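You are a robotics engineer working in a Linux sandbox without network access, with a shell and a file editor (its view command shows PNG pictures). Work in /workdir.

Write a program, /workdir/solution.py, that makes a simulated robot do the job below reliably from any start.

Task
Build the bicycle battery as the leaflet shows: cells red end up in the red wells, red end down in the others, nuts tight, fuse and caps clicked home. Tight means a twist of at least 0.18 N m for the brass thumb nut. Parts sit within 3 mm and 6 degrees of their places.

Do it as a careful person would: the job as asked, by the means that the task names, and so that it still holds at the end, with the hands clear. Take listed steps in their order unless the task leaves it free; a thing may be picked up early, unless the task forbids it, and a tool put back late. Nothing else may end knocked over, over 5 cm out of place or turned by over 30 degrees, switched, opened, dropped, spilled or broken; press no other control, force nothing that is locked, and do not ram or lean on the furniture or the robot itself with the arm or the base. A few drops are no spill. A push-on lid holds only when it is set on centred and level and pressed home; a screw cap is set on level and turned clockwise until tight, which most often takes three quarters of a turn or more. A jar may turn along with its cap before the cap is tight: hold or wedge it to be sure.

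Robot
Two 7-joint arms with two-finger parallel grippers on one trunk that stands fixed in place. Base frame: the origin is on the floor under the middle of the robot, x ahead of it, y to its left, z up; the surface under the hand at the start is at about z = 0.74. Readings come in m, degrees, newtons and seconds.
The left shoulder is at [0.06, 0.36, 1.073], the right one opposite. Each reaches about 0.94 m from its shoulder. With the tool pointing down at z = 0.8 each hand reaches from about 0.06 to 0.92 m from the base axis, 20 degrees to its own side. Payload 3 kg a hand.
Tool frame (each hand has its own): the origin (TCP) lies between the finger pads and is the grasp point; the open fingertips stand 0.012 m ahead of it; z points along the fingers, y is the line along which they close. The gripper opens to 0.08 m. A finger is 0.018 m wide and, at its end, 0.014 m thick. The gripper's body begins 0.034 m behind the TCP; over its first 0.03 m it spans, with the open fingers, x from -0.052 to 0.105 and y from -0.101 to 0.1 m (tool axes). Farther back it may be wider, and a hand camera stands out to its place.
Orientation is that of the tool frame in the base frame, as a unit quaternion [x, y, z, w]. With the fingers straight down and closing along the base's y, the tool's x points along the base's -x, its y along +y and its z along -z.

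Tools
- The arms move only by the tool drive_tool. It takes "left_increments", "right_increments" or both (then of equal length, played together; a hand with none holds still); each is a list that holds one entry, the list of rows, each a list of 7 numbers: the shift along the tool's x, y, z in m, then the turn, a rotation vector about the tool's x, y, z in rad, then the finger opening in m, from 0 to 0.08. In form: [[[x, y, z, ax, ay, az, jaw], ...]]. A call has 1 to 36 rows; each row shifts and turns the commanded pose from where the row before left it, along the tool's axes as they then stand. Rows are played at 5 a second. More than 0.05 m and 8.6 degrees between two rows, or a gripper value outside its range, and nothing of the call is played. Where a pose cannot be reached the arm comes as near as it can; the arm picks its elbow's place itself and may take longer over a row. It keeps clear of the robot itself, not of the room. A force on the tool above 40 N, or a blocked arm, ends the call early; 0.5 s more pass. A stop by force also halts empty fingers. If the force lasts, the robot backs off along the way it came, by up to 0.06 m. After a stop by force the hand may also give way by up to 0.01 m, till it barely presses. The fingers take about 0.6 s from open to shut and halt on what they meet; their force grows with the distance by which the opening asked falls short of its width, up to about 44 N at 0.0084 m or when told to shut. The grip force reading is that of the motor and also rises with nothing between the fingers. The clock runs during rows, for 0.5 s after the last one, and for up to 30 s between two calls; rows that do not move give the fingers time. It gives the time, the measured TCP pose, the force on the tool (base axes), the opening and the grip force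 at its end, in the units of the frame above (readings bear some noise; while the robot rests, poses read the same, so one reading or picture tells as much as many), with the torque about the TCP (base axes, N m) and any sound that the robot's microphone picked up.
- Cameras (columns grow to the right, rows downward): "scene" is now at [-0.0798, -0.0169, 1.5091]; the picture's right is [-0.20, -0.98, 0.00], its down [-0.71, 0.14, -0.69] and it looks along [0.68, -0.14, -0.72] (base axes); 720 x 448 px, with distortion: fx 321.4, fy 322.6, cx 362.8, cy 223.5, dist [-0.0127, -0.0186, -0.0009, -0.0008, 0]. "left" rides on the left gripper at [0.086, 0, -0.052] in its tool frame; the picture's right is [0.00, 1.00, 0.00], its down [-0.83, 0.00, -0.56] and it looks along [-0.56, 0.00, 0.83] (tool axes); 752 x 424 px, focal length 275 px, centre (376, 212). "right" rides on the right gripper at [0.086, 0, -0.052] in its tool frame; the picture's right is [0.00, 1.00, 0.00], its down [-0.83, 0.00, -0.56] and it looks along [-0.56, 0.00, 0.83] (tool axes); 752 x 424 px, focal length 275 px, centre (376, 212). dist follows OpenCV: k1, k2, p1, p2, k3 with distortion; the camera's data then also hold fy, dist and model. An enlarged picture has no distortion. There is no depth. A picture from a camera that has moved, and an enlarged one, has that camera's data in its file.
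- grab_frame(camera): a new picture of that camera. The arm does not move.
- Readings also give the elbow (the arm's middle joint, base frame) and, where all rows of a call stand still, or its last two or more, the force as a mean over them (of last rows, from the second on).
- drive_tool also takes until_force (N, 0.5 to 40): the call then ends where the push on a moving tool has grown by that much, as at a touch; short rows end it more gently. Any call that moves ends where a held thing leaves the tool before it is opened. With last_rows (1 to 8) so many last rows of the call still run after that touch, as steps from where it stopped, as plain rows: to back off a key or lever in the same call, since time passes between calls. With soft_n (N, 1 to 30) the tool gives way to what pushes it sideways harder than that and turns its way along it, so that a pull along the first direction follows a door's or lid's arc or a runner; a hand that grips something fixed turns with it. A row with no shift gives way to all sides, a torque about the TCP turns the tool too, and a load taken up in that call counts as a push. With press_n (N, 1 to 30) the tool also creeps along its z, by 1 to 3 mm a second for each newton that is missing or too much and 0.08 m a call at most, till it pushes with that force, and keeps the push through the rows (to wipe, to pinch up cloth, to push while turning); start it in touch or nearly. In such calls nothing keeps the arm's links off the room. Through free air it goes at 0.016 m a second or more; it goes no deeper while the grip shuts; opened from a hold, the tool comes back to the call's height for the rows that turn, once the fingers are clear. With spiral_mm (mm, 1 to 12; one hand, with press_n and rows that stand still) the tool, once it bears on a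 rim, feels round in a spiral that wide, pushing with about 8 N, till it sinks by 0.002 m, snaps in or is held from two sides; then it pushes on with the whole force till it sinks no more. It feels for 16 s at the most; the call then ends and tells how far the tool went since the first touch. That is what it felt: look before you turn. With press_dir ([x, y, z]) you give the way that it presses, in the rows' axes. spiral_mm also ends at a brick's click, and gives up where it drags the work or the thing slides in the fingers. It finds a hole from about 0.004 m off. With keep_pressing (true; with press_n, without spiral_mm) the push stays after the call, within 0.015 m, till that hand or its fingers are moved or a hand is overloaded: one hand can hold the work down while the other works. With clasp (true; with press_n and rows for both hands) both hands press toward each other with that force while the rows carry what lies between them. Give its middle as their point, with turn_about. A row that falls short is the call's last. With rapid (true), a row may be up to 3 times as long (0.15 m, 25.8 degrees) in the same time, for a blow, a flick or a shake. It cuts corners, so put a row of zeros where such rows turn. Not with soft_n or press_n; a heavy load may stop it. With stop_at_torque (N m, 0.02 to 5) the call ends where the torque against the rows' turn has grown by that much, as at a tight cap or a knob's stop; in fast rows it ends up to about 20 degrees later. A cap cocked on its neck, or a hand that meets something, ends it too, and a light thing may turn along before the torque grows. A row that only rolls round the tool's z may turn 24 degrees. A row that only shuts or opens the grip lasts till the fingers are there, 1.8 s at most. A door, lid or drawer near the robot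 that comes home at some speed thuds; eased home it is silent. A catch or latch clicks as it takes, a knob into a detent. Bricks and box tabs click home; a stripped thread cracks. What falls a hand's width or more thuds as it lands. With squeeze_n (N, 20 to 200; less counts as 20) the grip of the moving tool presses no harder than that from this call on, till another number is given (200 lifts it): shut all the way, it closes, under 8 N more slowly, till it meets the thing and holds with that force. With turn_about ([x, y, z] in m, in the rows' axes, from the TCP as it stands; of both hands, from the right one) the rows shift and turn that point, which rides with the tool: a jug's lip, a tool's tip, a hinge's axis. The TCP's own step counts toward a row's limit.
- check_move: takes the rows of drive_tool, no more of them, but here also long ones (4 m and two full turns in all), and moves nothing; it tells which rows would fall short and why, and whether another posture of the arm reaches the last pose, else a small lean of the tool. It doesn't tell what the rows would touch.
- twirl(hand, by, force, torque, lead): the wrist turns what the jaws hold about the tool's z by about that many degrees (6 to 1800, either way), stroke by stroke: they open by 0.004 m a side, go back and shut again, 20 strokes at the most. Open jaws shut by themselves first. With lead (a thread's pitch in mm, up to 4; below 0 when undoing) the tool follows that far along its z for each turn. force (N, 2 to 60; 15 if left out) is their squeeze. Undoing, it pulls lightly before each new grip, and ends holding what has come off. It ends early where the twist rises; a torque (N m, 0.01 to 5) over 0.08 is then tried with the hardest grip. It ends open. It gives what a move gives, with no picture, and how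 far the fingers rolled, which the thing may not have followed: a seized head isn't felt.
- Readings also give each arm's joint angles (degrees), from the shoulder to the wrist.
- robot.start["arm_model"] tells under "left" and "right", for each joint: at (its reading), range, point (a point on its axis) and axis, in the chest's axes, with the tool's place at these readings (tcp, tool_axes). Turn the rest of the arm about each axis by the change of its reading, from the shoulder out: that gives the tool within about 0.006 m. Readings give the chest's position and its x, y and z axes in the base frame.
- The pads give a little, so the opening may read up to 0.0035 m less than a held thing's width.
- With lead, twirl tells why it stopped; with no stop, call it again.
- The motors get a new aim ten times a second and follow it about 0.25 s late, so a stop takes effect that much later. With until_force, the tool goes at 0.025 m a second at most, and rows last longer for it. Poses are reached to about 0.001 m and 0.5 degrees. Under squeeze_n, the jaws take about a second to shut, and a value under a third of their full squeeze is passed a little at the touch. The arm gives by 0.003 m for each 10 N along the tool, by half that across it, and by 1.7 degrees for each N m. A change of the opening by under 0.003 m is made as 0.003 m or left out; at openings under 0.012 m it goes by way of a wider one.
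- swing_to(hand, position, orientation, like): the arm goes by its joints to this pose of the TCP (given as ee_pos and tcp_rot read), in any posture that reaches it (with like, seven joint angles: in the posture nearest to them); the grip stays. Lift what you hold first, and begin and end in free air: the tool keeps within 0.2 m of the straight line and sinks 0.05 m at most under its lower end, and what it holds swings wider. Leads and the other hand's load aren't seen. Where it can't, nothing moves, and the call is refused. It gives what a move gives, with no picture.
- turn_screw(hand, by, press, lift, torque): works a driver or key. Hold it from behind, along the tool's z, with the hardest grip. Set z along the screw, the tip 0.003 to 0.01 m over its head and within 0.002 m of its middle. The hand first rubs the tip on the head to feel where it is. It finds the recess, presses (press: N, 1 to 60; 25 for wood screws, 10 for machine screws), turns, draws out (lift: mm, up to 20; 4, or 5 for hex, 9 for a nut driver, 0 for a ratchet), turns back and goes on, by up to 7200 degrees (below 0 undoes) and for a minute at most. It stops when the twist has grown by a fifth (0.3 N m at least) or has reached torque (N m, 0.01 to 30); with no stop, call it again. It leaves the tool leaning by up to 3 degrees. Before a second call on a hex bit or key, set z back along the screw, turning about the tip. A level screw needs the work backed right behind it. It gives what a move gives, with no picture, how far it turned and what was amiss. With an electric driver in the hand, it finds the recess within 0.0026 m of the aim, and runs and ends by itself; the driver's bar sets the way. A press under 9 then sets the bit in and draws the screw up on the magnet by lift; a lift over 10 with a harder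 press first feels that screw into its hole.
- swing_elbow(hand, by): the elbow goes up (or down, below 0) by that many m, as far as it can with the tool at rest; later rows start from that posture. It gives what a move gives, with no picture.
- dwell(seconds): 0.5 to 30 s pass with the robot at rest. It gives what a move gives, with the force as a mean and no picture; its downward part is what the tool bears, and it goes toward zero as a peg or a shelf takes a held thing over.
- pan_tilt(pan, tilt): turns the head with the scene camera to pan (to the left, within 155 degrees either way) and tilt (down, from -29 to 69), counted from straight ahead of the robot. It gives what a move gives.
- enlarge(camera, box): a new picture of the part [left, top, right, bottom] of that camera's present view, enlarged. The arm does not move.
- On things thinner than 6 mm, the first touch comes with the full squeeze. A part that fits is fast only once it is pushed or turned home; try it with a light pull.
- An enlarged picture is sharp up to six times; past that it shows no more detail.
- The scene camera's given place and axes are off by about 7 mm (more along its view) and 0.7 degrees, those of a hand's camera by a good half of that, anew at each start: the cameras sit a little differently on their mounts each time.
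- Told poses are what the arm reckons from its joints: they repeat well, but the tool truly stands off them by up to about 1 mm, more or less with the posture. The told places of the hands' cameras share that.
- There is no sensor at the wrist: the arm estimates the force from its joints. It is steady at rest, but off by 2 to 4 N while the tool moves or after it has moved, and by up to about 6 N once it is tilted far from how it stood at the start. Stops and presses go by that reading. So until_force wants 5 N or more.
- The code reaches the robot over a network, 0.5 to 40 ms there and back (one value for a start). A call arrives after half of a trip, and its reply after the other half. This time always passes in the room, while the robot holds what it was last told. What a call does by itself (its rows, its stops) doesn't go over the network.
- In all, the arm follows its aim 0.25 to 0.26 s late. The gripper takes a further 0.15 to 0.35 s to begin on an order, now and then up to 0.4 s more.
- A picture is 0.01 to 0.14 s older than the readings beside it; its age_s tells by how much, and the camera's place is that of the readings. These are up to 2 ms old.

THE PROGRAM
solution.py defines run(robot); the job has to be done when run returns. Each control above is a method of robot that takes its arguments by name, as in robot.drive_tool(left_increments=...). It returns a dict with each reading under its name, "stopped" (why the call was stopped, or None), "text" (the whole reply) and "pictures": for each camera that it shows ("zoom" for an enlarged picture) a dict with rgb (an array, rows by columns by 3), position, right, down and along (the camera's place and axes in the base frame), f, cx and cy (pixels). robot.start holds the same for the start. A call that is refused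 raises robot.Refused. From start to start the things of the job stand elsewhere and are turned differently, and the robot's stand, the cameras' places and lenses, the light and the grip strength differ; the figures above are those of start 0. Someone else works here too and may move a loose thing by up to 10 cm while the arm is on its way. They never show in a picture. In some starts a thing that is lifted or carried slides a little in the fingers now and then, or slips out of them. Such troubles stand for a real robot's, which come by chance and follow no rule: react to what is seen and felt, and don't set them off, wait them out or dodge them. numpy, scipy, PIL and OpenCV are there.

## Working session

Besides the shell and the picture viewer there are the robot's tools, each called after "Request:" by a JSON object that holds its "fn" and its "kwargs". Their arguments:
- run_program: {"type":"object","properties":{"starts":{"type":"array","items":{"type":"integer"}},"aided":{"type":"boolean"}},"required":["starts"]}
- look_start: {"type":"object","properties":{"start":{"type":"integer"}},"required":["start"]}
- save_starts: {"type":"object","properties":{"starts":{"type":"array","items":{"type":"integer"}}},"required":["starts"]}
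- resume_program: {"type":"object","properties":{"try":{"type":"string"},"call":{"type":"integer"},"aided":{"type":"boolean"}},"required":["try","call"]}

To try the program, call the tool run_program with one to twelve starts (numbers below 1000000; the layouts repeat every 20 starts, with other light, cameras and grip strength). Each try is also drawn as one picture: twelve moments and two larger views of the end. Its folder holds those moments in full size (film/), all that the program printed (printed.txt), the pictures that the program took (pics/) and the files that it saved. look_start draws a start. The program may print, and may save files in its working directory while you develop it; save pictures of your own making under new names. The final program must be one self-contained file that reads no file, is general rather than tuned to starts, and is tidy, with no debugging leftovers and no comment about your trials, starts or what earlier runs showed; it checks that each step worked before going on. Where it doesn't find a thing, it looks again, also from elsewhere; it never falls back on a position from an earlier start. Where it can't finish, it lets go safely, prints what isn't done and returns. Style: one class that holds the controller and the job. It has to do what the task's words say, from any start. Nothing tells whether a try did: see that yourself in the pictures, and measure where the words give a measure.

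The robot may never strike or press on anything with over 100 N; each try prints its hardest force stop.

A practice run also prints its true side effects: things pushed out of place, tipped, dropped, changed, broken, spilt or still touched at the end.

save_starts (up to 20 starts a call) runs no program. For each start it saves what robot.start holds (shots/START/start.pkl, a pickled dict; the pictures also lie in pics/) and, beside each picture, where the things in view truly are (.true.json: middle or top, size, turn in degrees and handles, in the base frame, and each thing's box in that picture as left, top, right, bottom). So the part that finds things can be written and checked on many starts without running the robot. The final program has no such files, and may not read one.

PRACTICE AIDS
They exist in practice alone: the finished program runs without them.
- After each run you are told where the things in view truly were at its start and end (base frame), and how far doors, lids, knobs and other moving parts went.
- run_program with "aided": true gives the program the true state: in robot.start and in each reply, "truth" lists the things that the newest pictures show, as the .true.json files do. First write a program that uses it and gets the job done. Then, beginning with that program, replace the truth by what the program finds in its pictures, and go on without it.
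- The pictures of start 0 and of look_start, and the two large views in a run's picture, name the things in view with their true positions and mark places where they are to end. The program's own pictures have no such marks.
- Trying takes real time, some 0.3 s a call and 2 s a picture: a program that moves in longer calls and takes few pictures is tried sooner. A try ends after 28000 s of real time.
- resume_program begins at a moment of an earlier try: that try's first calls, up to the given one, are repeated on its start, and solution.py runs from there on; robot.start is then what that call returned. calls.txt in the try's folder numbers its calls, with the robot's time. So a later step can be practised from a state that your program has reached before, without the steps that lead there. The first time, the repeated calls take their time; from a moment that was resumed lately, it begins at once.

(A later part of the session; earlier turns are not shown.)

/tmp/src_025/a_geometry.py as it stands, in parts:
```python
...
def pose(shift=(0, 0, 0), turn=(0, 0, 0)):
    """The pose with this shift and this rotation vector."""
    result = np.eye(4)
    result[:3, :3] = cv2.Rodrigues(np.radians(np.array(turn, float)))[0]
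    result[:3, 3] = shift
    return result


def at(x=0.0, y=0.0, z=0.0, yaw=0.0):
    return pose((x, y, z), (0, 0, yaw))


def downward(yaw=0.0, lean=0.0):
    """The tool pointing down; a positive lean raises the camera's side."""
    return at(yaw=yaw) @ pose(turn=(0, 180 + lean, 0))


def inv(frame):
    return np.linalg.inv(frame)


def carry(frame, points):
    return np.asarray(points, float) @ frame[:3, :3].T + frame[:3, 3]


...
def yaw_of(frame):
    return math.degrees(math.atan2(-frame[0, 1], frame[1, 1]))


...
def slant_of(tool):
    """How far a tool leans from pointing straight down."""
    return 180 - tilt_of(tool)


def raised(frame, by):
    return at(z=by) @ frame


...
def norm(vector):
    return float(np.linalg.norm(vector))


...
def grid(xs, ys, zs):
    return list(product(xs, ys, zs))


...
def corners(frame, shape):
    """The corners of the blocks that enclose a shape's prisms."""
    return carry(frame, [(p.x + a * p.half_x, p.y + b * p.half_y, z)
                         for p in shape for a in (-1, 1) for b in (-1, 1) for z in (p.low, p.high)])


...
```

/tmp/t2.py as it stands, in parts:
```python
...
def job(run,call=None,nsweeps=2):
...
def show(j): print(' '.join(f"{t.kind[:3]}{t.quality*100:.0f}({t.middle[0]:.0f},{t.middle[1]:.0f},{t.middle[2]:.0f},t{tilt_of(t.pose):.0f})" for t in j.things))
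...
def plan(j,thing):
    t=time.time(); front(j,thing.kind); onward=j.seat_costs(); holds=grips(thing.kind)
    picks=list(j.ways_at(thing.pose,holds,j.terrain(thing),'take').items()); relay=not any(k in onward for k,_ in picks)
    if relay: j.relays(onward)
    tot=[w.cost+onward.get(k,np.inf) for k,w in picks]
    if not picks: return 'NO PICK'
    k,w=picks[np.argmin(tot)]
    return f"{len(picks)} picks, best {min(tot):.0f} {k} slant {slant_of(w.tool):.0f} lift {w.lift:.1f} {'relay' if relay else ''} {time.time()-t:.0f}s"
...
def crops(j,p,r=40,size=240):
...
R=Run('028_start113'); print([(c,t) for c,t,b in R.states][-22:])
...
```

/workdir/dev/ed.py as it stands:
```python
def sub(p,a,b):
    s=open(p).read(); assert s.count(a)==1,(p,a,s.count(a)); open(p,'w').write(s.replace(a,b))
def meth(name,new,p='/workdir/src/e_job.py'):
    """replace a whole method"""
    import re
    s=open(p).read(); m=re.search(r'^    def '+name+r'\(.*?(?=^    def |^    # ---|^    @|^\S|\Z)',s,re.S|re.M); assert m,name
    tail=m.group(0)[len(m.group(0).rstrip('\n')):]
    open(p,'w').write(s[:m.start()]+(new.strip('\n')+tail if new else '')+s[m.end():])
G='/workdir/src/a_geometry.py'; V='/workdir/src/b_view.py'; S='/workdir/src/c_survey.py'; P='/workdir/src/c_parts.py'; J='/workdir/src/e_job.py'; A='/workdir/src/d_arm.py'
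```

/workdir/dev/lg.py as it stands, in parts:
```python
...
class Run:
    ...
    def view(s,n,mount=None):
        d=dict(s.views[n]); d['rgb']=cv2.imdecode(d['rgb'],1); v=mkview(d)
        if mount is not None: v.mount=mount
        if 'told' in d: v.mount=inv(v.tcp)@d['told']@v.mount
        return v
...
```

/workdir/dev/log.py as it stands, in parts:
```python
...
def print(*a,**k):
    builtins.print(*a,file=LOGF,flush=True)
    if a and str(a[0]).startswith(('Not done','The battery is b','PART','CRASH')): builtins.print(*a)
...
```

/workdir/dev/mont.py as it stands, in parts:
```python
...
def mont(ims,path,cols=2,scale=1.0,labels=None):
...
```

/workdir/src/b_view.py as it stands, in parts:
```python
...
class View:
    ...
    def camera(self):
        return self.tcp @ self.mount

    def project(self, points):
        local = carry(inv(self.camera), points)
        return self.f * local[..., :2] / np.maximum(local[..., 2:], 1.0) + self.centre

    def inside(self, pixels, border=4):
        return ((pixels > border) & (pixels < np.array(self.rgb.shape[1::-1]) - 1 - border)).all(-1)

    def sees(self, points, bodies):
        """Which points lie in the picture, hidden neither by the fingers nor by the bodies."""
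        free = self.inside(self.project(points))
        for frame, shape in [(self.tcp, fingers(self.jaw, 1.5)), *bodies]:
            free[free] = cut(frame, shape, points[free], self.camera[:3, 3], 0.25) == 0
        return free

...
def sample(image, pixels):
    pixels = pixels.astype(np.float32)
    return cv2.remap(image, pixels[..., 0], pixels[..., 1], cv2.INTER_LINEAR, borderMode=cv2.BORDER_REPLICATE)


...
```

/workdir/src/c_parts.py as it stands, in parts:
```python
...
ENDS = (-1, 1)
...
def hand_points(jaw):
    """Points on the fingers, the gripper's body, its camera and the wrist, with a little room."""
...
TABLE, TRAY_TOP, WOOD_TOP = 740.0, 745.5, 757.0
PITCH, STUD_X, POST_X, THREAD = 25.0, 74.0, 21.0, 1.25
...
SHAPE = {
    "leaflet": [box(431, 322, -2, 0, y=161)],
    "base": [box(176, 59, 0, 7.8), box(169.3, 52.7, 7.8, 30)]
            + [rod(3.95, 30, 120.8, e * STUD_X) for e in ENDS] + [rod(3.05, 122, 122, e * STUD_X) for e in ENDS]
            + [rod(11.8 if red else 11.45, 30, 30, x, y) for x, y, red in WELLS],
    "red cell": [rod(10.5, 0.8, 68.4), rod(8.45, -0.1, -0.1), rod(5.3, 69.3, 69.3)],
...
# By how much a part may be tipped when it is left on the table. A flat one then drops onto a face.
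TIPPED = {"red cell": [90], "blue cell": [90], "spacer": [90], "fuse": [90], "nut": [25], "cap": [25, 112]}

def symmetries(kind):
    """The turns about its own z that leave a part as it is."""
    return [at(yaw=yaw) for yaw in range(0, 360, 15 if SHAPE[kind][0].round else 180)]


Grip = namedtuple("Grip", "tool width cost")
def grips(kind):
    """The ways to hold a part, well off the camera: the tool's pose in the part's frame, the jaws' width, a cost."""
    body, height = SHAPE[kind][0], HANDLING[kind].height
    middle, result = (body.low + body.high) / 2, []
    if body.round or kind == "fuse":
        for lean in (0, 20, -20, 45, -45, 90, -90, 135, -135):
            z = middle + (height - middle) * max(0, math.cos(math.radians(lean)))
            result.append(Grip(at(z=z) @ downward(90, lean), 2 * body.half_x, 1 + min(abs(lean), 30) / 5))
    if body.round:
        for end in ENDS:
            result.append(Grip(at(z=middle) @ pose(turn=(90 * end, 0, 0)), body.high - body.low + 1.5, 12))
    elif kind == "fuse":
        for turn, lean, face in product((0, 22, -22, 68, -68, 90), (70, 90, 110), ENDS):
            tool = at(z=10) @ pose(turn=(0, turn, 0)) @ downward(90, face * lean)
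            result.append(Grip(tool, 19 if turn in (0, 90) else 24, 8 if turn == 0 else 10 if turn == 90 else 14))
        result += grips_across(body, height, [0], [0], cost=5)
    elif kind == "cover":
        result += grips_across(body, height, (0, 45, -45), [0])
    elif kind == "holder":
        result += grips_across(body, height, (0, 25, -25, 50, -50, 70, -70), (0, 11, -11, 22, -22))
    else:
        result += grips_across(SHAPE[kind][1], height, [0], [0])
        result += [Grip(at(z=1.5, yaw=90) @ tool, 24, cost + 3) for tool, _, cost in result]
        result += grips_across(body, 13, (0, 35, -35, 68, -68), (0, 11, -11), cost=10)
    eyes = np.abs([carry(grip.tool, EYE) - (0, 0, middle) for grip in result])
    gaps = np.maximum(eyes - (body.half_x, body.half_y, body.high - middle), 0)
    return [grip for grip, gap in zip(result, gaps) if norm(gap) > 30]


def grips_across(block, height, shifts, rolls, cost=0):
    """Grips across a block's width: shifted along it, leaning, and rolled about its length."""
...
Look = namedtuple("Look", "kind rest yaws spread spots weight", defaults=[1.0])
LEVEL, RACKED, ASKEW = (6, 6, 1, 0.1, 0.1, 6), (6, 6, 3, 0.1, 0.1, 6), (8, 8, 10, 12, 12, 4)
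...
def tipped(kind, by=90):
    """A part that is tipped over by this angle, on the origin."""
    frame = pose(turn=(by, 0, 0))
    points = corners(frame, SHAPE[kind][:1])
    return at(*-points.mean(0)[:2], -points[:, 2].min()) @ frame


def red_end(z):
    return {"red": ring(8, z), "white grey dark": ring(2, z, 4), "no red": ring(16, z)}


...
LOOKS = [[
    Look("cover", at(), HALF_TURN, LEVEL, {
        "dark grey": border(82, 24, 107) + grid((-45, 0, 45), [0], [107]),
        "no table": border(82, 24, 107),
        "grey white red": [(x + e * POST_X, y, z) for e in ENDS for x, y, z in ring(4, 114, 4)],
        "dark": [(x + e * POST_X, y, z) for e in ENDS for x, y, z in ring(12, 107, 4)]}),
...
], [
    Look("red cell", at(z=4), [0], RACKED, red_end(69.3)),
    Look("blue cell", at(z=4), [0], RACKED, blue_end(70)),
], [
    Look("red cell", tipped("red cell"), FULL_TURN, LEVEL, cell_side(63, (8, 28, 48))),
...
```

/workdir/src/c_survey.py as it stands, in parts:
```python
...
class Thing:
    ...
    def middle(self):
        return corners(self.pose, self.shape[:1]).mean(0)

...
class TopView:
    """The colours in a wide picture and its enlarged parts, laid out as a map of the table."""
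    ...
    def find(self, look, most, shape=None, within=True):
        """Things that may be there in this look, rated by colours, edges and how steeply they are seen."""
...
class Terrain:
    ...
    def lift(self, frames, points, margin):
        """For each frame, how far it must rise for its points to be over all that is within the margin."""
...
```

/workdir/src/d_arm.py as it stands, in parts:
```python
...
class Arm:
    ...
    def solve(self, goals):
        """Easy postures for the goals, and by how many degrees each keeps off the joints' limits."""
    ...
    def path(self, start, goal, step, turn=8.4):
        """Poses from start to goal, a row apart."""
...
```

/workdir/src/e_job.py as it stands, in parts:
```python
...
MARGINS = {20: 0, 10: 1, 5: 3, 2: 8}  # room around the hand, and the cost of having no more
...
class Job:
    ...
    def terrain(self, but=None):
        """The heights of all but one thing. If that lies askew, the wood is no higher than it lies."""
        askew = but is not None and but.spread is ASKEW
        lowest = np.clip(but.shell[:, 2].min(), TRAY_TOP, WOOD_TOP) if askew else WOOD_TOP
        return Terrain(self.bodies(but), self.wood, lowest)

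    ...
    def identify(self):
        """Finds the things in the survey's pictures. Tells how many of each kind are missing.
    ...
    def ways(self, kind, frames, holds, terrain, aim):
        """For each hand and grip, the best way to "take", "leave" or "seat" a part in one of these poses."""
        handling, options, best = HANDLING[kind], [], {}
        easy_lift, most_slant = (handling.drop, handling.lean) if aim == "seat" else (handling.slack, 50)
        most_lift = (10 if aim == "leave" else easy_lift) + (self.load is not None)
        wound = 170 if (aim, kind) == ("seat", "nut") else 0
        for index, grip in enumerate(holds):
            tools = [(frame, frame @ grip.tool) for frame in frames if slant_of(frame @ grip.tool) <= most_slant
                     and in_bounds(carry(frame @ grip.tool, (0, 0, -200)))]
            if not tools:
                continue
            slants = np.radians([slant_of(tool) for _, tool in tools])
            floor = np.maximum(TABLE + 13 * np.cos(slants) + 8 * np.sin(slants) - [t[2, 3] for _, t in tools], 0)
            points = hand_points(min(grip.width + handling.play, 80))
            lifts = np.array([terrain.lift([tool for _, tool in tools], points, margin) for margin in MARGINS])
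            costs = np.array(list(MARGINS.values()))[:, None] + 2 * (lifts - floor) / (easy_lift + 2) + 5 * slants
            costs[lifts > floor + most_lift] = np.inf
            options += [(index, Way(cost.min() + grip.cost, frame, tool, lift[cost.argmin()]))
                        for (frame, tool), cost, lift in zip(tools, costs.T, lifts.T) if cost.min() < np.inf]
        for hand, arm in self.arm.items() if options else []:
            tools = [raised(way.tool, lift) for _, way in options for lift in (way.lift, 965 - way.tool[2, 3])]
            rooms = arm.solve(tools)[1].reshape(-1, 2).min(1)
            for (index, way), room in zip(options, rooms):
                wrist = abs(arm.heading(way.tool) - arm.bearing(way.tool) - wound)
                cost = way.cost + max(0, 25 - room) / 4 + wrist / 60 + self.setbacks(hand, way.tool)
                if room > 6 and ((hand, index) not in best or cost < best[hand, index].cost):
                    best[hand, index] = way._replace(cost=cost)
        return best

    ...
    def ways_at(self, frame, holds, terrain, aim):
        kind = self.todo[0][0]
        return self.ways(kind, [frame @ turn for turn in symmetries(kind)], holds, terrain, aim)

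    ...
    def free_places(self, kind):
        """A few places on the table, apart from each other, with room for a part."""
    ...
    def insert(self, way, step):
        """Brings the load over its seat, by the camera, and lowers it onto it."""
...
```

View /workdir/v/a.png

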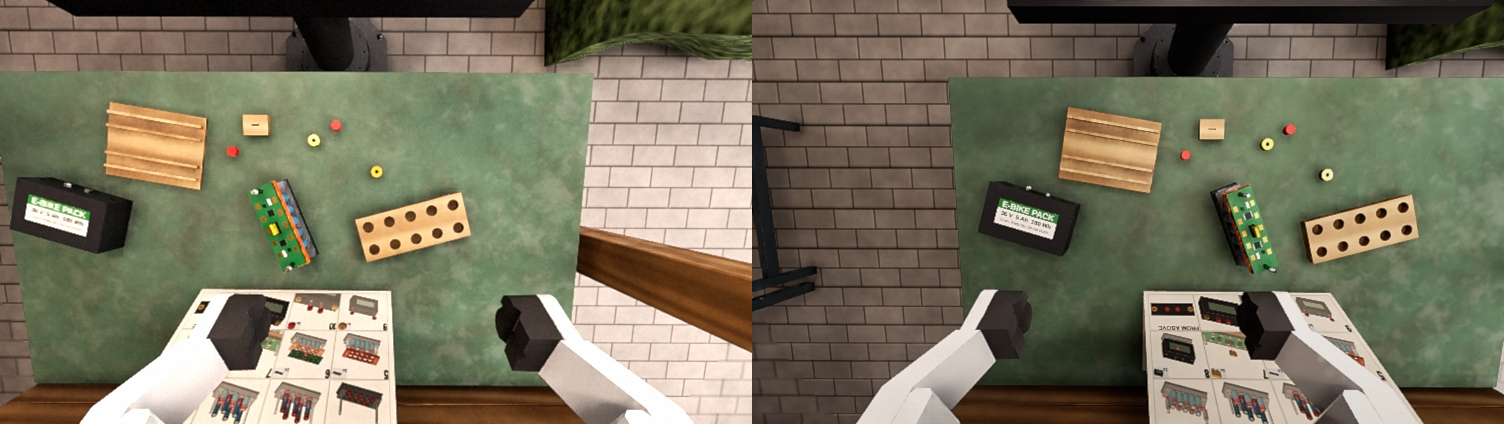

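```bash
cd /workdir && cp dev/oj.py /tmp/t2.py; cat >> /tmp/t2.py <<'E'
j=job('028_start113',457,2)
def rect(v,frame,side):
    X,Z=np.meshgrid(np.arange(-100,100,.55),np.arange(125,-15,-.55)); P=np.stack([X*-side,np.full_like(X,side*29.8),Z],-1)
    return np.uint8(np.clip(sample(v.rgb,v.project(carry(frame,P))),0,255))
out=[]
best=None
for s in j.sweeps:
  for x in range(600,760,20):
    for y in range(-540,-380,20):
      pass
c=np.array([660,-450,790.]); out=crops(j,c,130,360)[:4]
for run in ('042_start123','042_start127','042_start129','042_start131'):
    k=job(run,None,2); R=Run(run); st=pickle.loads(zlib.decompress([b for c,t,b in R.states if t=='calibrated'][0]))
    cov=[p for kk,p,a in st['things'] if kk=='cover'][0]
    vs=[R.view(n,st['mount'][R.views[n]['hand']]) for n in range(0,24)]
    for side in (-1,1):
        sc=[(side*carry(inv(cov),v.camera[:3,3])[1]/norm(v.camera[:3,3]-cov[:3,3])**2*v.f*v.inside(v.project(corners(cov,SHAPE['cover'][:1]))).all(),i) for i,v in enumerate(vs)]
        if max(sc)[0]>0.05: out.append(cv2.resize(rect(vs[max(sc)[1]],cov,side),(360,360))); print(run,side)
mont(out,'/workdir/v/a.png',cols=4,scale=1)
E
python3 /tmp/t2.py
```

```text
042_start123 1
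042_start127 1
042_start129 -1
042_start131 1
```

View /workdir/v/a.png

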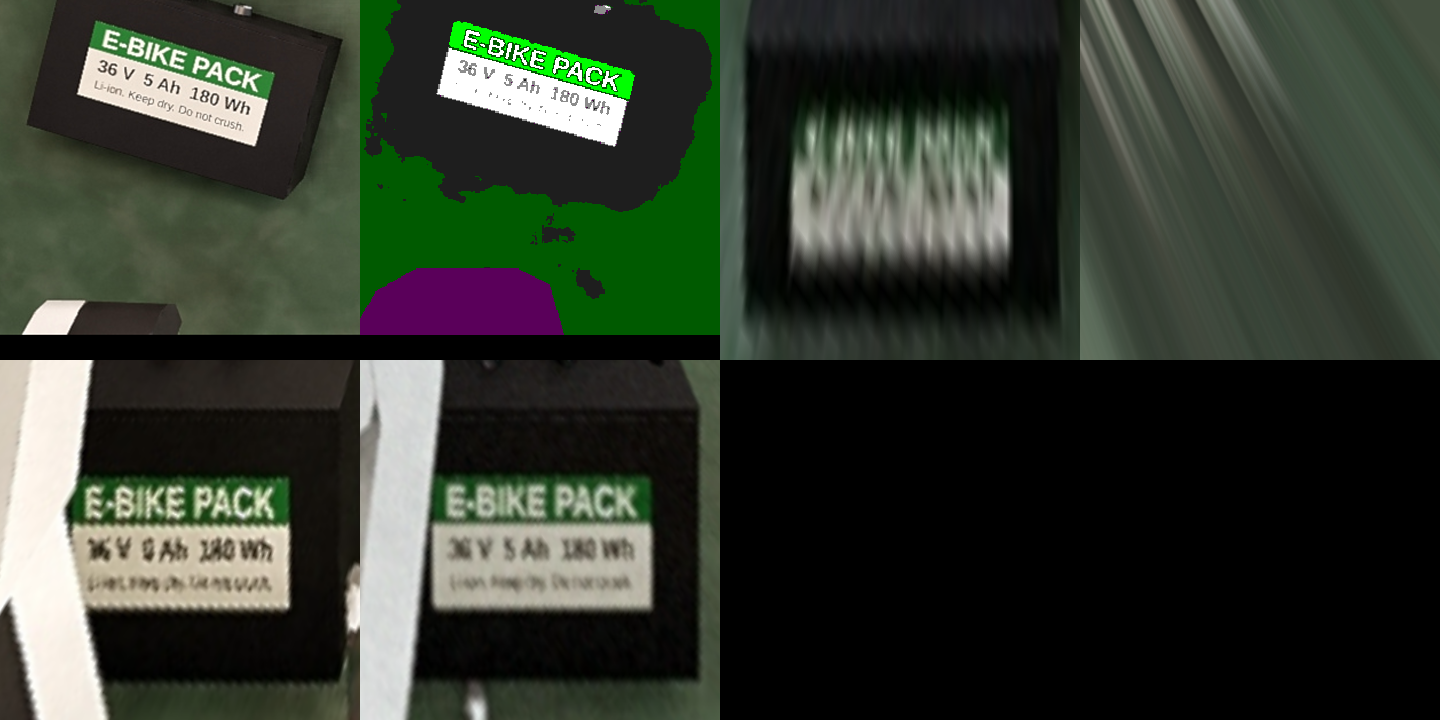

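```bash
cd /workdir && cp dev/oj.py /tmp/t2.py; cat >> /tmp/t2.py <<'E'
for s in range(123,135):
    R=Run(f'042_start{s}'); st=pickle.loads(zlib.decompress([b for c,t,b in R.states if t=='calibrated'][0]))
    cov=[p for kk,p,a in st['things'] if kk=='cover'][0]; last=[c for c,t,b in R.states if t=='done holder'][0]
    res={}
    for n,d in enumerate(R.views):
        if d['call']>last: break
        cam=d['tcp']@st['mount'][d['hand']]; e=carry(inv(cov),cam[:3,3]); side=int(np.sign(e[1]))
        if abs(e[1])-30<0.3*norm(e): continue
        v=R.view(n,st['mount'][d['hand']]); p=carry(cov,grid(range(-50,51,10),[side*29.8],(33,45)))
        ok=v.sees(p,[])
        if ok.sum()>10: res.setdefault(side,[]).append(int(np.median(sample(v.rgb,v.project(p[ok])[None]))))
    print(s,{k:(int(np.median(v)),len(v)) for k,v in res.items()})
E
python3 /tmp/t2.py
```

```text
123 {}
124 {1: (180, 18)}
125 {1: (153, 1)}
126 {1: (151, 18)}
127 {1: (179, 5)}
128 {-1: (186, 11)}
129 {-1: (172, 24)}
130 {1: (200, 30)}
131 {1: (180, 25)}
132 {1: (167, 1)}
133 {}
134 {}
```

```bash
cd /workdir && python3 - <<'E'
import sys; sys.path.insert(0,'dev')
from ed import *
sub(P,'''        result += grips_across(body, height, (0, 45, -45), [0])
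''','''        result += grips_across(body, height, (0, 45, -45), [0])
        # On its side it is taken by both posts, between the fingers' corners.
        result += [Grip(at(z=108) @ downward(90, 45 * e) @ at(9 * e, 0, -12), 2 * POST_X + 12.7, 20) for e in ENDS]
''')
sub(P,'''], [
    Look("red cell", at(z=4), [0], RACKED, red_end(69.3)),
''','''], [
    Look("cover", tipped("cover"), range(0, 360, 4), LEVEL, {
        "dark grey": grid((-80, -68, 68, 80), [29.8], (8, 53, 99)) + grid((-40, 0, 40), [29.8], (8, 21, 86, 99)),
        "white grey green": grid((-54, -18, 18, 54), [29.8], (33, 53, 74)),
        "no dark": grid((-54, -18, 18, 54), [29.8], (33, 45)),
        "no green": grid(range(-55, 56, 10), [29.8], (31, 37, 43))}),
    Look("red cell", at(z=4), [0], RACKED, red_end(69.3)),
''')
E
./mk; cp dev/oj.py /tmp/t2.py; cat >> /tmp/t2.py <<'E'
for c in (457,474,491):
    j=job('028_start113',c,2); j.things=[]
    tops=[TopView(v) for v in j.sweeps]
    for top in tops: print([(round(t.quality,2),t.middle.round().tolist(),round(yaw_of(t.pose@pose(turn=(-90,0,0))))) for t in top.find(LOOKS[1][0],1)])
    t=time.time(); j.identify(); show(j); print(time.time()-t)
    cov=[t for t in j.things if t.kind=='cover']
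    if cov: print(plan(j,cov[0]), [p[:2,3] for p in j.free_places('cover')])
E
python3 /tmp/t2.py
```

```text
[(0.74, [596.0, -449.0, 770.0], -106), (0.21, [813.0, 124.0, 770.0], 79), (0.2, [905.0, 141.0, 770.0], -124), (0.16, [849.0, 173.0, 770.0], 172)]
[(0.82, [595.0, -448.0, 769.0], -106), (0.12, [891.0, -175.0, 770.0], -179), (0.11, [822.0, -177.0, 770.0], -177), (0.27, [817.0, -129.0, 770.0], -82)]
lea61(858,-3,873,t56) cov82(595,-448,769,t90) nut100(503,178,746,t0) cap96(462,-123,747,t0) cap95(409,93,747,t0) nut93(438,49,746,t0)
7.919689893722534
NO PICK [array([426., 300.]), array([ 650., -154.]), array([804., 370.]), array([446., 474.])]
[(0.74, [595.0, -448.0, 769.0], -106), (0.23, [818.0, -145.0, 770.0], 86), (0.16, [891.0, -183.0, 769.0], 179), (0.23, [875.0, -15.0, 770.0], -15)]
[(0.14, [794.0, 58.0, 770.0], -88), (0.17, [890.0, 101.0, 770.0], 11), (0.31, [814.0, 125.0, 769.0], -88), (0.19, [843.0, 58.0, 770.0], 4)]
lea59(856,-2,875,t57) cov74(595,-448,769,t90) nut92(439,47,746,t0) cap91(409,93,747,t0) nut88(503,178,746,t0) cap86(461,-123,747,t0)
7.7173333168029785
NO PICK [array([ 650., -154.]), array([408., 266.]), array([762., 474.]), array([ 668., -264.])]
[(0.04, [302.0, 545.0, 770.0], 44), (0.06, [304.0, 492.0, 770.0], 90), (0.07, [304.0, 215.0, 770.0], 90), (0.06, [304.0, 267.0, 770.0], 90)]
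[(0.8, [595.0, -446.0, 769.0], -106), (0.16, [575.0, -517.0, 769.0], -106), (0.09, [303.0, -547.0, 770.0], -46), (0.07, [305.0, -487.0, 770.0], 90)]
cov80(595,-446,769,t90) nut94(438,50,746,t0) nut92(504,179,746,t0) cap90(462,-121,747,t0) cap86(410,94,747,t0)
8.39505672454834
NO PICK [array([426., 300.]), array([446., 472.]), array([554., 498.]), array([ 412., -494.])]
```

```bash
cd /workdir; cp dev/oj.py /tmp/t2.py; cat >> /tmp/t2.py <<'E'
j=job('028_start113',457,2); j.things=[]; j.identify()
cov=[t for t in j.things if t.kind=='cover'][0]; T=j.terrain(cov)
for g in grips('cover')[-2:]:
    for turn in symmetries('cover'):
        tool=cov.pose@turn@g.tool
        print(tool[:3,3].round(),round(slant_of(tool)),[T.lift([tool],hand_points(73),m)[0].round(1) for m in MARGINS],[a.solve([tool,raised(tool,965-tool[2,3])]) [1].round() for a in j.arm.values()], j.arm['right'].solve([tool])[0].round())
print(j.arm['right'].limits)
E
python3 /tmp/t2.py
```

```text
[ 528. -428.  767.] 135 [np.float64(221.3), np.float64(221.3), np.float64(221.3), np.float64(221.3)] [array([-1., -1.]), array([-1., -1.])] [[ 92.  99. -40. 102. 119. -33.  36.]]
[ 528. -428.  772.] 45 [np.float64(0.0), np.float64(0.0), np.float64(0.0), np.float64(0.0)] [array([-1., -1.]), array([-1.,  5.])] [[  12.   41.  -14.  155.    6.  -33. -165.]]
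[ 528. -428.  772.] 45 [np.float64(29.3), np.float64(29.3), np.float64(29.3), np.float64(29.3)] [array([-1., -1.]), array([-1.,  5.])] [[ 12.  41. -14. 155.   6. -33.  15.]]
[ 528. -428.  767.] 135 [np.float64(221.3), np.float64(221.3), np.float64(221.3), np.float64(221.3)] [array([-1., -1.]), array([-1., -1.])] [[  92.   99.  -40.  102.  119.  -33. -144.]]
[[-164.  164.]
 [ -99.   99.]
 [-164.  164.]
 [   6.  174.]
 [-164.  164.]
 [ -33.  179.]
 [-209.  119.]]
```

```bash
cd /workdir && python3 - <<'E'
import sys; sys.path.insert(0,'dev')
from ed import *
sub(P,'''        result += [Grip(at(z=108) @ downward(90, 45 * e) @ at(9 * e, 0, -12), 2 * POST_X + 12.7, 20) for e in ENDS]
''','''        for e, (lean, reach) in product(ENDS, ((45, 12), (62, 10.5))):
            result.append(Grip(at(z=108.5) @ downward(90, e * lean) @ at(9 * e, 0, -reach), 54.7, lean / 2))
''')
sub(P,'"nut": [25], "cap": [25, 112]}','"cover": [14],\n          "nut": [25], "cap": [25, 112]}')
E
./mk; cp dev/oj.py /tmp/t2.py; cat >> /tmp/t2.py <<'E'
j=job('028_start113',457,2); j.things=[]; j.identify()
cov=[t for t in j.things if t.kind=='cover'][0]; print(plan(j,cov))
j.wood[:]=False
for x,y in ((500,-400),(600,-450),(750,-300),(850,-300),(600,-200),(600,250)):
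    row=[]
    for yaw in range(0,360,30):
        cov.pose=at(x,y,TABLE,yaw)@tipped('cover')
        row.append(len(j.ways_at(cov.pose,grips('cover'),j.terrain(cov),'take')))
    print(x,y,row)
E
python3 /tmp/t2.py
```

```text
NO PICK
500 -400 [0, 2, 3, 3, 3, 2, 3, 6, 3, 0, 1, 2]
600 -450 [0, 0, 2, 3, 2, 2, 2, 3, 2, 0, 1, 0]
750 -300 [3, 2, 0, 0, 0, 0, 0, 2, 4, 2, 2, 3]
850 -300 [2, 0, 0, 0, 0, 0, 0, 0, 0, 3, 3, 3]
600 -200 [3, 3, 3, 0, 2, 0, 0, 0, 0, 5, 4, 3]
600 250 [3, 5, 2, 2, 3, 3, 3, 3, 1, 3, 6, 4]
```

```bash
cd /workdir; cp dev/oj.py /tmp/t2.py; cat >> /tmp/t2.py <<'E'
j=job('028_start113',457,2); j.things=[]; j.identify()
cov=[t for t in j.things if t.kind=='cover'][0]; T=j.terrain(cov)
for g in grips('cover')[-4:]:
    for turn in symmetries('cover'):
        tool=cov.pose@turn@g.tool
        if slant_of(tool)<90: print(tool[:3,3].round(),round(slant_of(tool)),[float(T.lift([tool],hand_points(73),m)[0].round(1)) for m in MARGINS],[a.solve([tool,raised(tool,965-tool[2,3])]) [1].round() for a in j.arm.values()], j.arm['right'].solve([tool])[0].round())
E
python3 /tmp/t2.py
```

```text
[ 528. -428.  772.] 45 [0.0, 0.0, 0.0, 0.0] [array([-1., -1.]), array([-1.,  5.])] [[  12.   41.  -14.  155.    6.  -33. -165.]]
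[ 530. -429.  774.] 28 [0.0, 0.0, 0.0, 0.0] [array([-1., -1.]), array([ 3., 17.])] [[   1.   31.   -6.  151.    7.  -30. -173.]]
[ 528. -428.  772.] 45 [29.3, 29.3, 29.3, 29.3] [array([-1., -1.]), array([-1.,  5.])] [[ 12.  41. -14. 155.   6. -33.  15.]]
[ 530. -429.  774.] 28 [0.0, 0.0, 0.0, 0.0] [array([-1., -1.]), array([ 3., 17.])] [[  1.  31.  -6. 151.   7. -30.   7.]]
```

```bash
cd /workdir && python3 - <<'E'
import sys; sys.path.insert(0,'dev')
from ed import *
sub(P,'''        for e, (lean, reach) in product(ENDS, ((45, 12), (62, 10.5))):
            result.append(Grip(at(z=108.5) @ downward(90, e * lean) @ at(9 * e, 0, -reach), 54.7, lean / 2))
''','''        for e, (lean, reach) in product(ENDS, ((45, 11.5), (60, 10), (73, 8.5))):
            result.append(Grip(at(z=108.5) @ downward(90, e * lean) @ at(9 * e, 0, -reach), 54.7, lean / 2))
''')
sub(P,'"cover": [14],\n          "nut": [25], "cap": [25, 112]}','"nut": [25], "cap": [25, 112]}')
sub(J,'''        easy_lift, most_slant = (handling.drop, handling.lean) if aim == "seat" else (handling.slack, 50)
''','''        easy_lift = handling.drop if aim == "seat" else handling.slack
        most_slant = handling.lean if aim == "seat" else 75 if kind == "cover" else 50
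''')
E
./mk; cp dev/oj.py /tmp/t2.py; cat >> /tmp/t2.py <<'E'
j=job('028_start113',457,2); j.things=[]; j.identify()
cov=[t for t in j.things if t.kind=='cover'][0]; print(plan(j,cov))
j.wood[:]=False
for x,y in ((500,-400),(600,-450),(750,-300),(850,-300),(600,-200),(600,250)):
    row=[]
    for yaw in range(0,360,30):
        cov.pose=at(x,y,TABLE,yaw)@tipped('cover')
        row.append(len(j.ways_at(cov.pose,grips('cover'),j.terrain(cov),'take')))
    print(x,y,row)
E
python3 /tmp/t2.py; python3 dev/lg.py 028_start113 state 457; echo "RESURVEY=True; TRIES=5" >> /tmp/state.py; ./mk dev/log.py /tmp/state.py
```

```text
2 picks, best 99 ('right', 24) slant 17 lift 0.0 relay 1s
500 -400 [2, 4, 5, 5, 5, 3, 5, 10, 7, 0, 2, 4]
600 -450 [0, 0, 4, 5, 4, 3, 4, 5, 4, 2, 2, 0]
750 -300 [5, 4, 0, 0, 0, 0, 0, 4, 6, 4, 3, 5]
850 -300 [2, 0, 0, 0, 0, 0, 0, 0, 0, 5, 4, 5]
600 -200 [5, 5, 5, 2, 4, 0, 1, 2, 0, 9, 6, 5]
600 250 [5, 8, 4, 2, 5, 5, 5, 5, 1, 7, 10, 7]
```

Request:
{"fn": "resume_program", "kwargs": {"try": "028_start113", "call": 457, "aided": false}}

```text
start 113: the program ran to its end; ended at 976 s after 154 calls; force stops 0; side effects: none; picture: runs/043_start113/film.png
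truly, at the start (base frame, m): 
truly, at the end (base frame, m): battery base middle [0.576, 0.083, 0.767], turned 21.0 degrees; lithium cell middle [0.532, 0.056, 0.754], turned 35.0 degrees; lithium cell middle [0.527, 0.072, 0.778], turned 0.0 degrees; lithium cell middle [0.555, 0.066, 0.779], turned -161.0 degrees; lithium cell middle [0.574, 0.085, 0.779], turned -171.0 degrees; lithium cell middle [0.624, 0.098, 0.779], turned 21.0 degrees; lithium cell middle [0.599, 0.092, 0.779], turned 36.0 degrees; cell holder middle [0.571, 0.095, 0.766], turned -159.0 degrees; contact board middle [0.56, 0.125, 0.764], turned -165.0 degrees; battery cover middle [0.685, -0.067, 0.797], turned -90.0 degrees; spacer tube middle [0.51, 0.047, 0.767], turned -162.0 degrees; brass thumb nut middle [0.503, 0.179, 0.746], turned -78.0 degrees; brass thumb nut middle [0.44, 0.048, 0.746], turned -84.0 degrees; socket cap middle [0.41, 0.094, 0.747], turned -5.0 degrees; socket cap middle [0.463, -0.123, 0.747], turned 57.0 degrees
Not done: 1 x cover, 2 x nut, 2 x cap
```

```bash
cd /workdir; grep -v "fit#.*inspect" runs/043_start113/log.txt | head -40 | cut -c1-260
```

```text
[730s c477] identify 7s missing {} base (array([609.93,  -5.81]), 21.9)
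      lea64(856,9) cov78(595,-447) nut100(504,178) cap96(410,94) cap95(461,-122) nut92(438,50)
      fit#1 look_closely v14 s=0.95 n=329 d=[-0.06 -0.02 -0.06] r=[-0.07 -0.07  0.13]
      play c480 lower right ok=False {'until_force': 10} z=808.9 err=[ 0.58 -1.1   8.94] rot=[-0.21 -0.17 -0.06] F=[0.3, -1.5, 1.0] T=[-0.03, 0.2, 0.15] jaw=72.8/0N stopped in row 22 (right hand): the force on the tool changed by as much as was asked; the
cover: something is in the way
[754s c484]    swing left [2.4, -43.1, -23.7, 122.4, -16.1, 98.3, 12.6] -> [-35.2, -37.6, -0.9, 123.0, -0.6, 95.0, -5.8]
[763s c501] identify 8s missing {} base (array([610.6 ,  -6.03]), 21.9)
      lea63(859,-3) cov82(596,-447) nut100(504,179) cap95(410,94) cap94(462,-122) nut92(438,49)
      fit#3 look_closely v29 s=0.98 n=144 d=[ 0.   -0.03  0.03] r=[-0.02  0.01 -0.07]
      play c504 lower right ok=True {'until_force': 10} z=798.4 err=[ 0.55  0.03 -1.39] rot=[-0.12 -0.04 -0.1 ] F=[2.2, -1.1, -0.6] T=[0.15, 0.34, 0.18] jaw=72.8/0N None
      fit#5 look_closely v30 s=0.94 n=84 d=[ 0.2  -0.   -0.01] r=[ 0.05 -0.   -0.  ]
      play c506 lower right ok=True {'until_force': 7} z=774.9 err=[-0.59  0.05  0.05] rot=[ 0.25 -0.12  0.07] F=[0.9, -1.0, 0.4] T=[0.08, 0.3, 0.01] jaw=72.8/0N None
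[784s c506] GRASP cover right at [ 594.31 -447.54  769.39] tilt 90 slant 17 grip [ -0.    -5.5  119.59] q [   2.   26.  -14.  148.  -24.  -11. -149.]
      play c507 grasp right ok=True {'squeeze_n': 40} z=774.9 err=[-0.1 -0.1  0. ] rot=[-0.02 -0.    0.11] F=[-0.3, -0.1, -0.3] T=[-0.04, 0.14, 0.11] jaw=54.2/25N None
      fit#6 grasp v31 s=0.93 n=60 d=[-0.43 -0.06  0.  ] r=[0.   0.12 0.01]
[789s c509] SET DOWN cover
      play c511 lower right ok=True {'until_force': 10} z=872.3 err=[-0.86  0.18  0.46] rot=[-0.09 -0.27  0.12] F=[-0.9, -2.1, 1.1] T=[-0.32, -0.07, -0.47] jaw=54.2/24N None
      play c512 set_down right ok=True {'until_force': 6} z=859.8 err=[ 0.64 -0.12  0.96] rot=[ 0.48 -0.11 -0.04] F=[-2.6, -2.4, 4.1] T=[-0.07, 0.08, -0.5] jaw=54.2/25N None
      fit#121 look_closely v32 s=0.35 n=181 d=[-0.01 -0.07 -0.35] r=[-0.04  0.1  -0.06]
cover: it is not where it was seen
[831s c528]    swing right [41.0, -60.3, -37.8, 119.0, -34.8, 111.4, 35.9] -> [-35.2, -37.0, -0.4, 122.5, -0.6, 94.7, -5.8]
[834s c536] identify 6s missing {'base': 1} base (array([610.6 ,  -6.03]), 21.9)
      lea62(858,-2) cov54(410,319) cap98(409,94) nut97(503,179) cap95(461,-123) nut91(437,49)
[849s c553] identify 11s missing {'base': 1} base (array([610.6 ,  -6.03]), 21.9)
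      lea62(858,-2) cov54(410,319) cap98(409,94) nut97(503,179) cap95(461,-123) nut91(437,49)
[863s c555]    swing left [-7.0, 27.3, 35.8, 76.4, -11.4, 100.6, 13.4] -> [19.4, 23.7, 0.3, 76.5, 1.3, 99.9, 5.2]
[872s c572] identify 18s missing {'base': 1} base (array([610.6 ,  -6.03]), 21.9)
      lea62(858,-2) cov83(408,317) cap98(409,94) nut97(503,179) nut96(440,49) cap95(461,-123)
[893s c574]    swing right [-10.6, -2.1, 43.5, 106.9, 8.4, 107.9, 12.5] -> [9.2, -1.7, 24.0, 107.0, 8.0, 107.7, 13.1]
[900s c585]    swing left [-1.1, -41.9, -21.8, 122.3, -14.4, 97.1, 10.3] -> [-35.1, -37.5, -1.0, 122.9, -0.3, 94.5, -6.1]
[902s c593] identify 25s missing {'base': 1} base (array([610.6 ,  -6.03]), 21.9)
      lea62(858,-2) cov83(408,317) cap98(409,94) nut97(503,179) nut96(440,49) cap95(461,-123)
      fit#123 look_closely v89 s=0.89 n=222 d=[-0.02  0.02  0.07] r=[-0.1  -0.   -0.03]
      play c596 lower left ok=True {'until_force': 10} z=796.4 err=[-0.07  0.13  0.12] rot=[-0.12 -0.13 -0.19] F=[-1.1, 2.0, 0.4] T=[0.06, -0.23, 0.31] jaw=72.8/0N None
      fit#125 look_closely v90 s=0.88 n=160 d=[-0.06  0.02  0.02] r=[-0.02  0.01  0.04]
      play c598 lower left ok=True {'until_force': 7} z=771.0 err=[ 0.32  0.27 -0.16] rot=[0.16 0.07 0.07] F=[-2.6, 2.2, 0.1] T=[0.12, -0.21, 0.29] jaw=72.8/0N None
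[938s c598] GRASP cover left at [408.96 315.59 769.53] tilt 90 slant 45 grip [ -0.    -1.77 123.  ] q [ -4.  36.  24. 121. -32.  74.  -1.]
      play c599 grasp left ok=True {'squeeze_n': 40} z=771.0 err=[-0.5  0.2  0. ] rot=[0. 0. 0.] F=[-1.5, 1.6, -0.2] T=[0.23, -0.17, 0.34] jaw=54.2/26N None
      fit#126 grasp v91 s=0.92 n=111 d=[-0.36  0.1   0.15] r=[ 0.13 -0.21 -0.11]
[942s c601] SET DOWN cover
```

View /workdir/runs/043_start113/film.png

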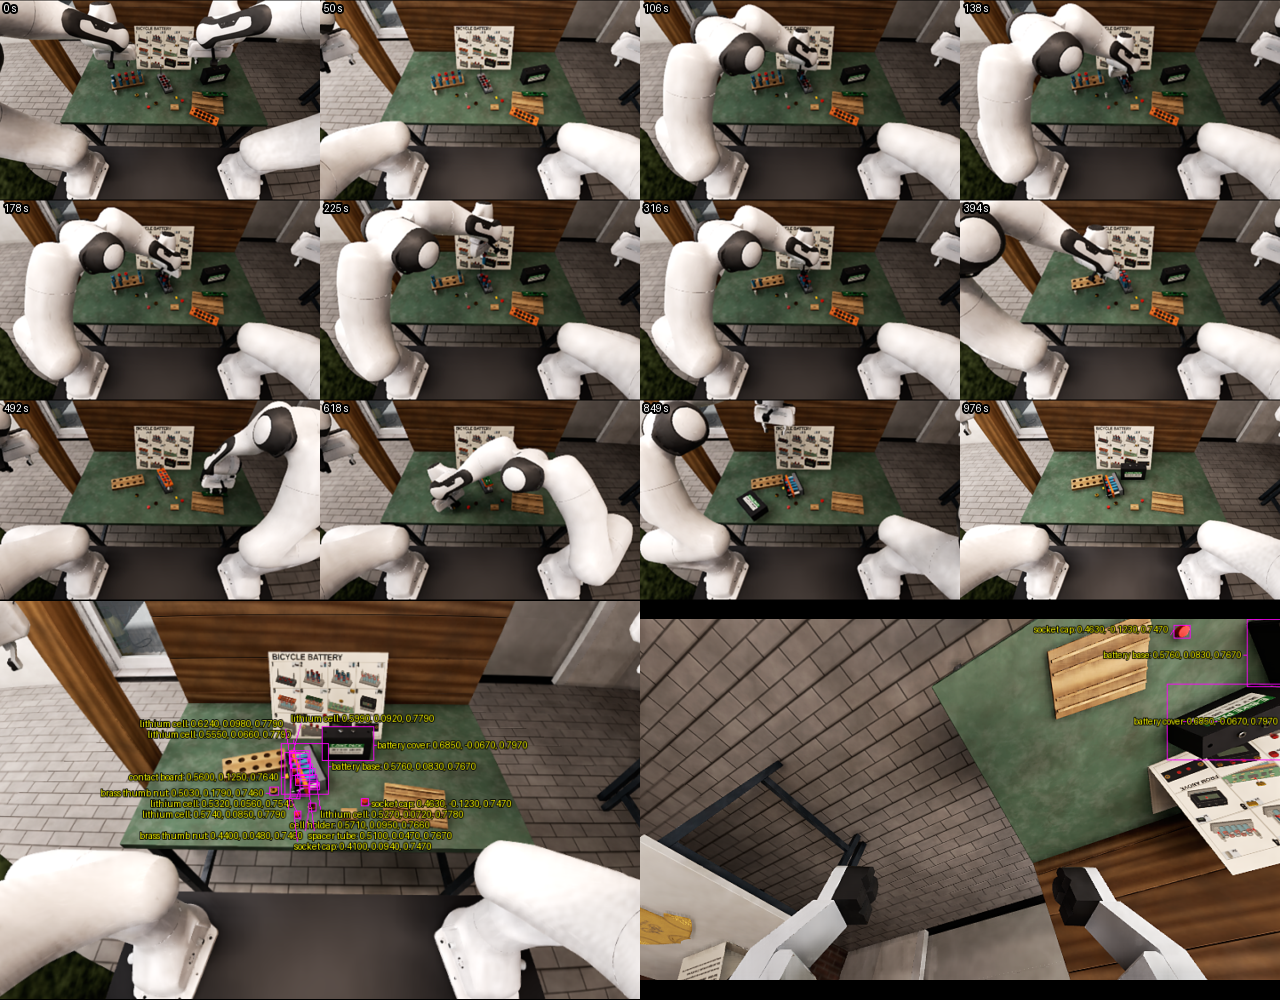

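```bash
cd /workdir && python3 - <<'E'
import sys; sys.path.insert(0,'dev')
from ed import *
sub(P,'((45, 11.5), (60, 10), (73, 8.5))','((45, 11.5), (73, 8.5))')
sub(P,'''TIPPED = {"red cell": [90], "blue cell": [90], "spacer": [90], "fuse": [90], "nut": [25], "cap": [25, 112]}''',
'''TIPPED = {**dict.fromkeys(("red cell", "blue cell", "spacer", "fuse", "cover"), [90]), "nut": [25], "cap": [25, 112]}''')
sub(J,'''        easy_lift = handling.drop if aim == "seat" else handling.slack
        most_slant = handling.lean if aim == "seat" else 75 if kind == "cover" else 50
''','''        easy_lift, most_slant = (handling.drop, handling.lean) if aim == "seat" else (handling.slack, 50)
''')
E
./mk; awk 'length>120' src/*.py; python3 /tmp/t2.py | head -1; ./mk dev/log.py /tmp/state.py
```

```text
2 picks, best 163 ('right', 22) slant 17 lift 0.0 relay 2s
```

Request:
{"fn": "resume_program", "kwargs": {"try": "028_start113", "call": 457, "aided": false}}

```text
start 113: the program ran to its end; ended at 1062 s after 204 calls; force stops 0; side effects: none; picture: runs/044_start113/film.png
truly, at the start (base frame, m): 
truly, at the end (base frame, m): battery base middle [0.577, 0.081, 0.767], turned 21.0 degrees; lithium cell middle [0.533, 0.054, 0.754], turned 35.0 degrees; lithium cell middle [0.528, 0.07, 0.778], turned 4.0 degrees; lithium cell middle [0.551, 0.076, 0.778], turned -156.0 degrees; lithium cell middle [0.575, 0.084, 0.778], turned -164.0 degrees; lithium cell middle [0.624, 0.095, 0.779], turned 22.0 degrees; lithium cell middle [0.6, 0.09, 0.779], turned 35.0 degrees; cell holder middle [0.572, 0.093, 0.766], turned -159.0 degrees; contact board middle [0.56, 0.124, 0.764], turned -165.0 degrees; battery cover middle [0.696, -0.09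, 0.77], turned 87.0 degrees; spacer tube middle [0.65, 0.096, 0.767], turned -159.0 degrees; spacer tube middle [0.512, 0.043, 0.767], turned -162.0 degrees; blade fuse middle [0.557, 0.134, 0.761], turned -165.0 degrees; brass thumb nut middle [0.503, 0.179, 0.746], turned -78.0 degrees; brass thumb nut middle [0.44, 0.048, 0.746], turned -84.0 degrees; socket cap middle [0.41, 0.094, 0.747], turned -5.0 degrees
Not done: 1 x cover, 2 x nut, 2 x cap
```

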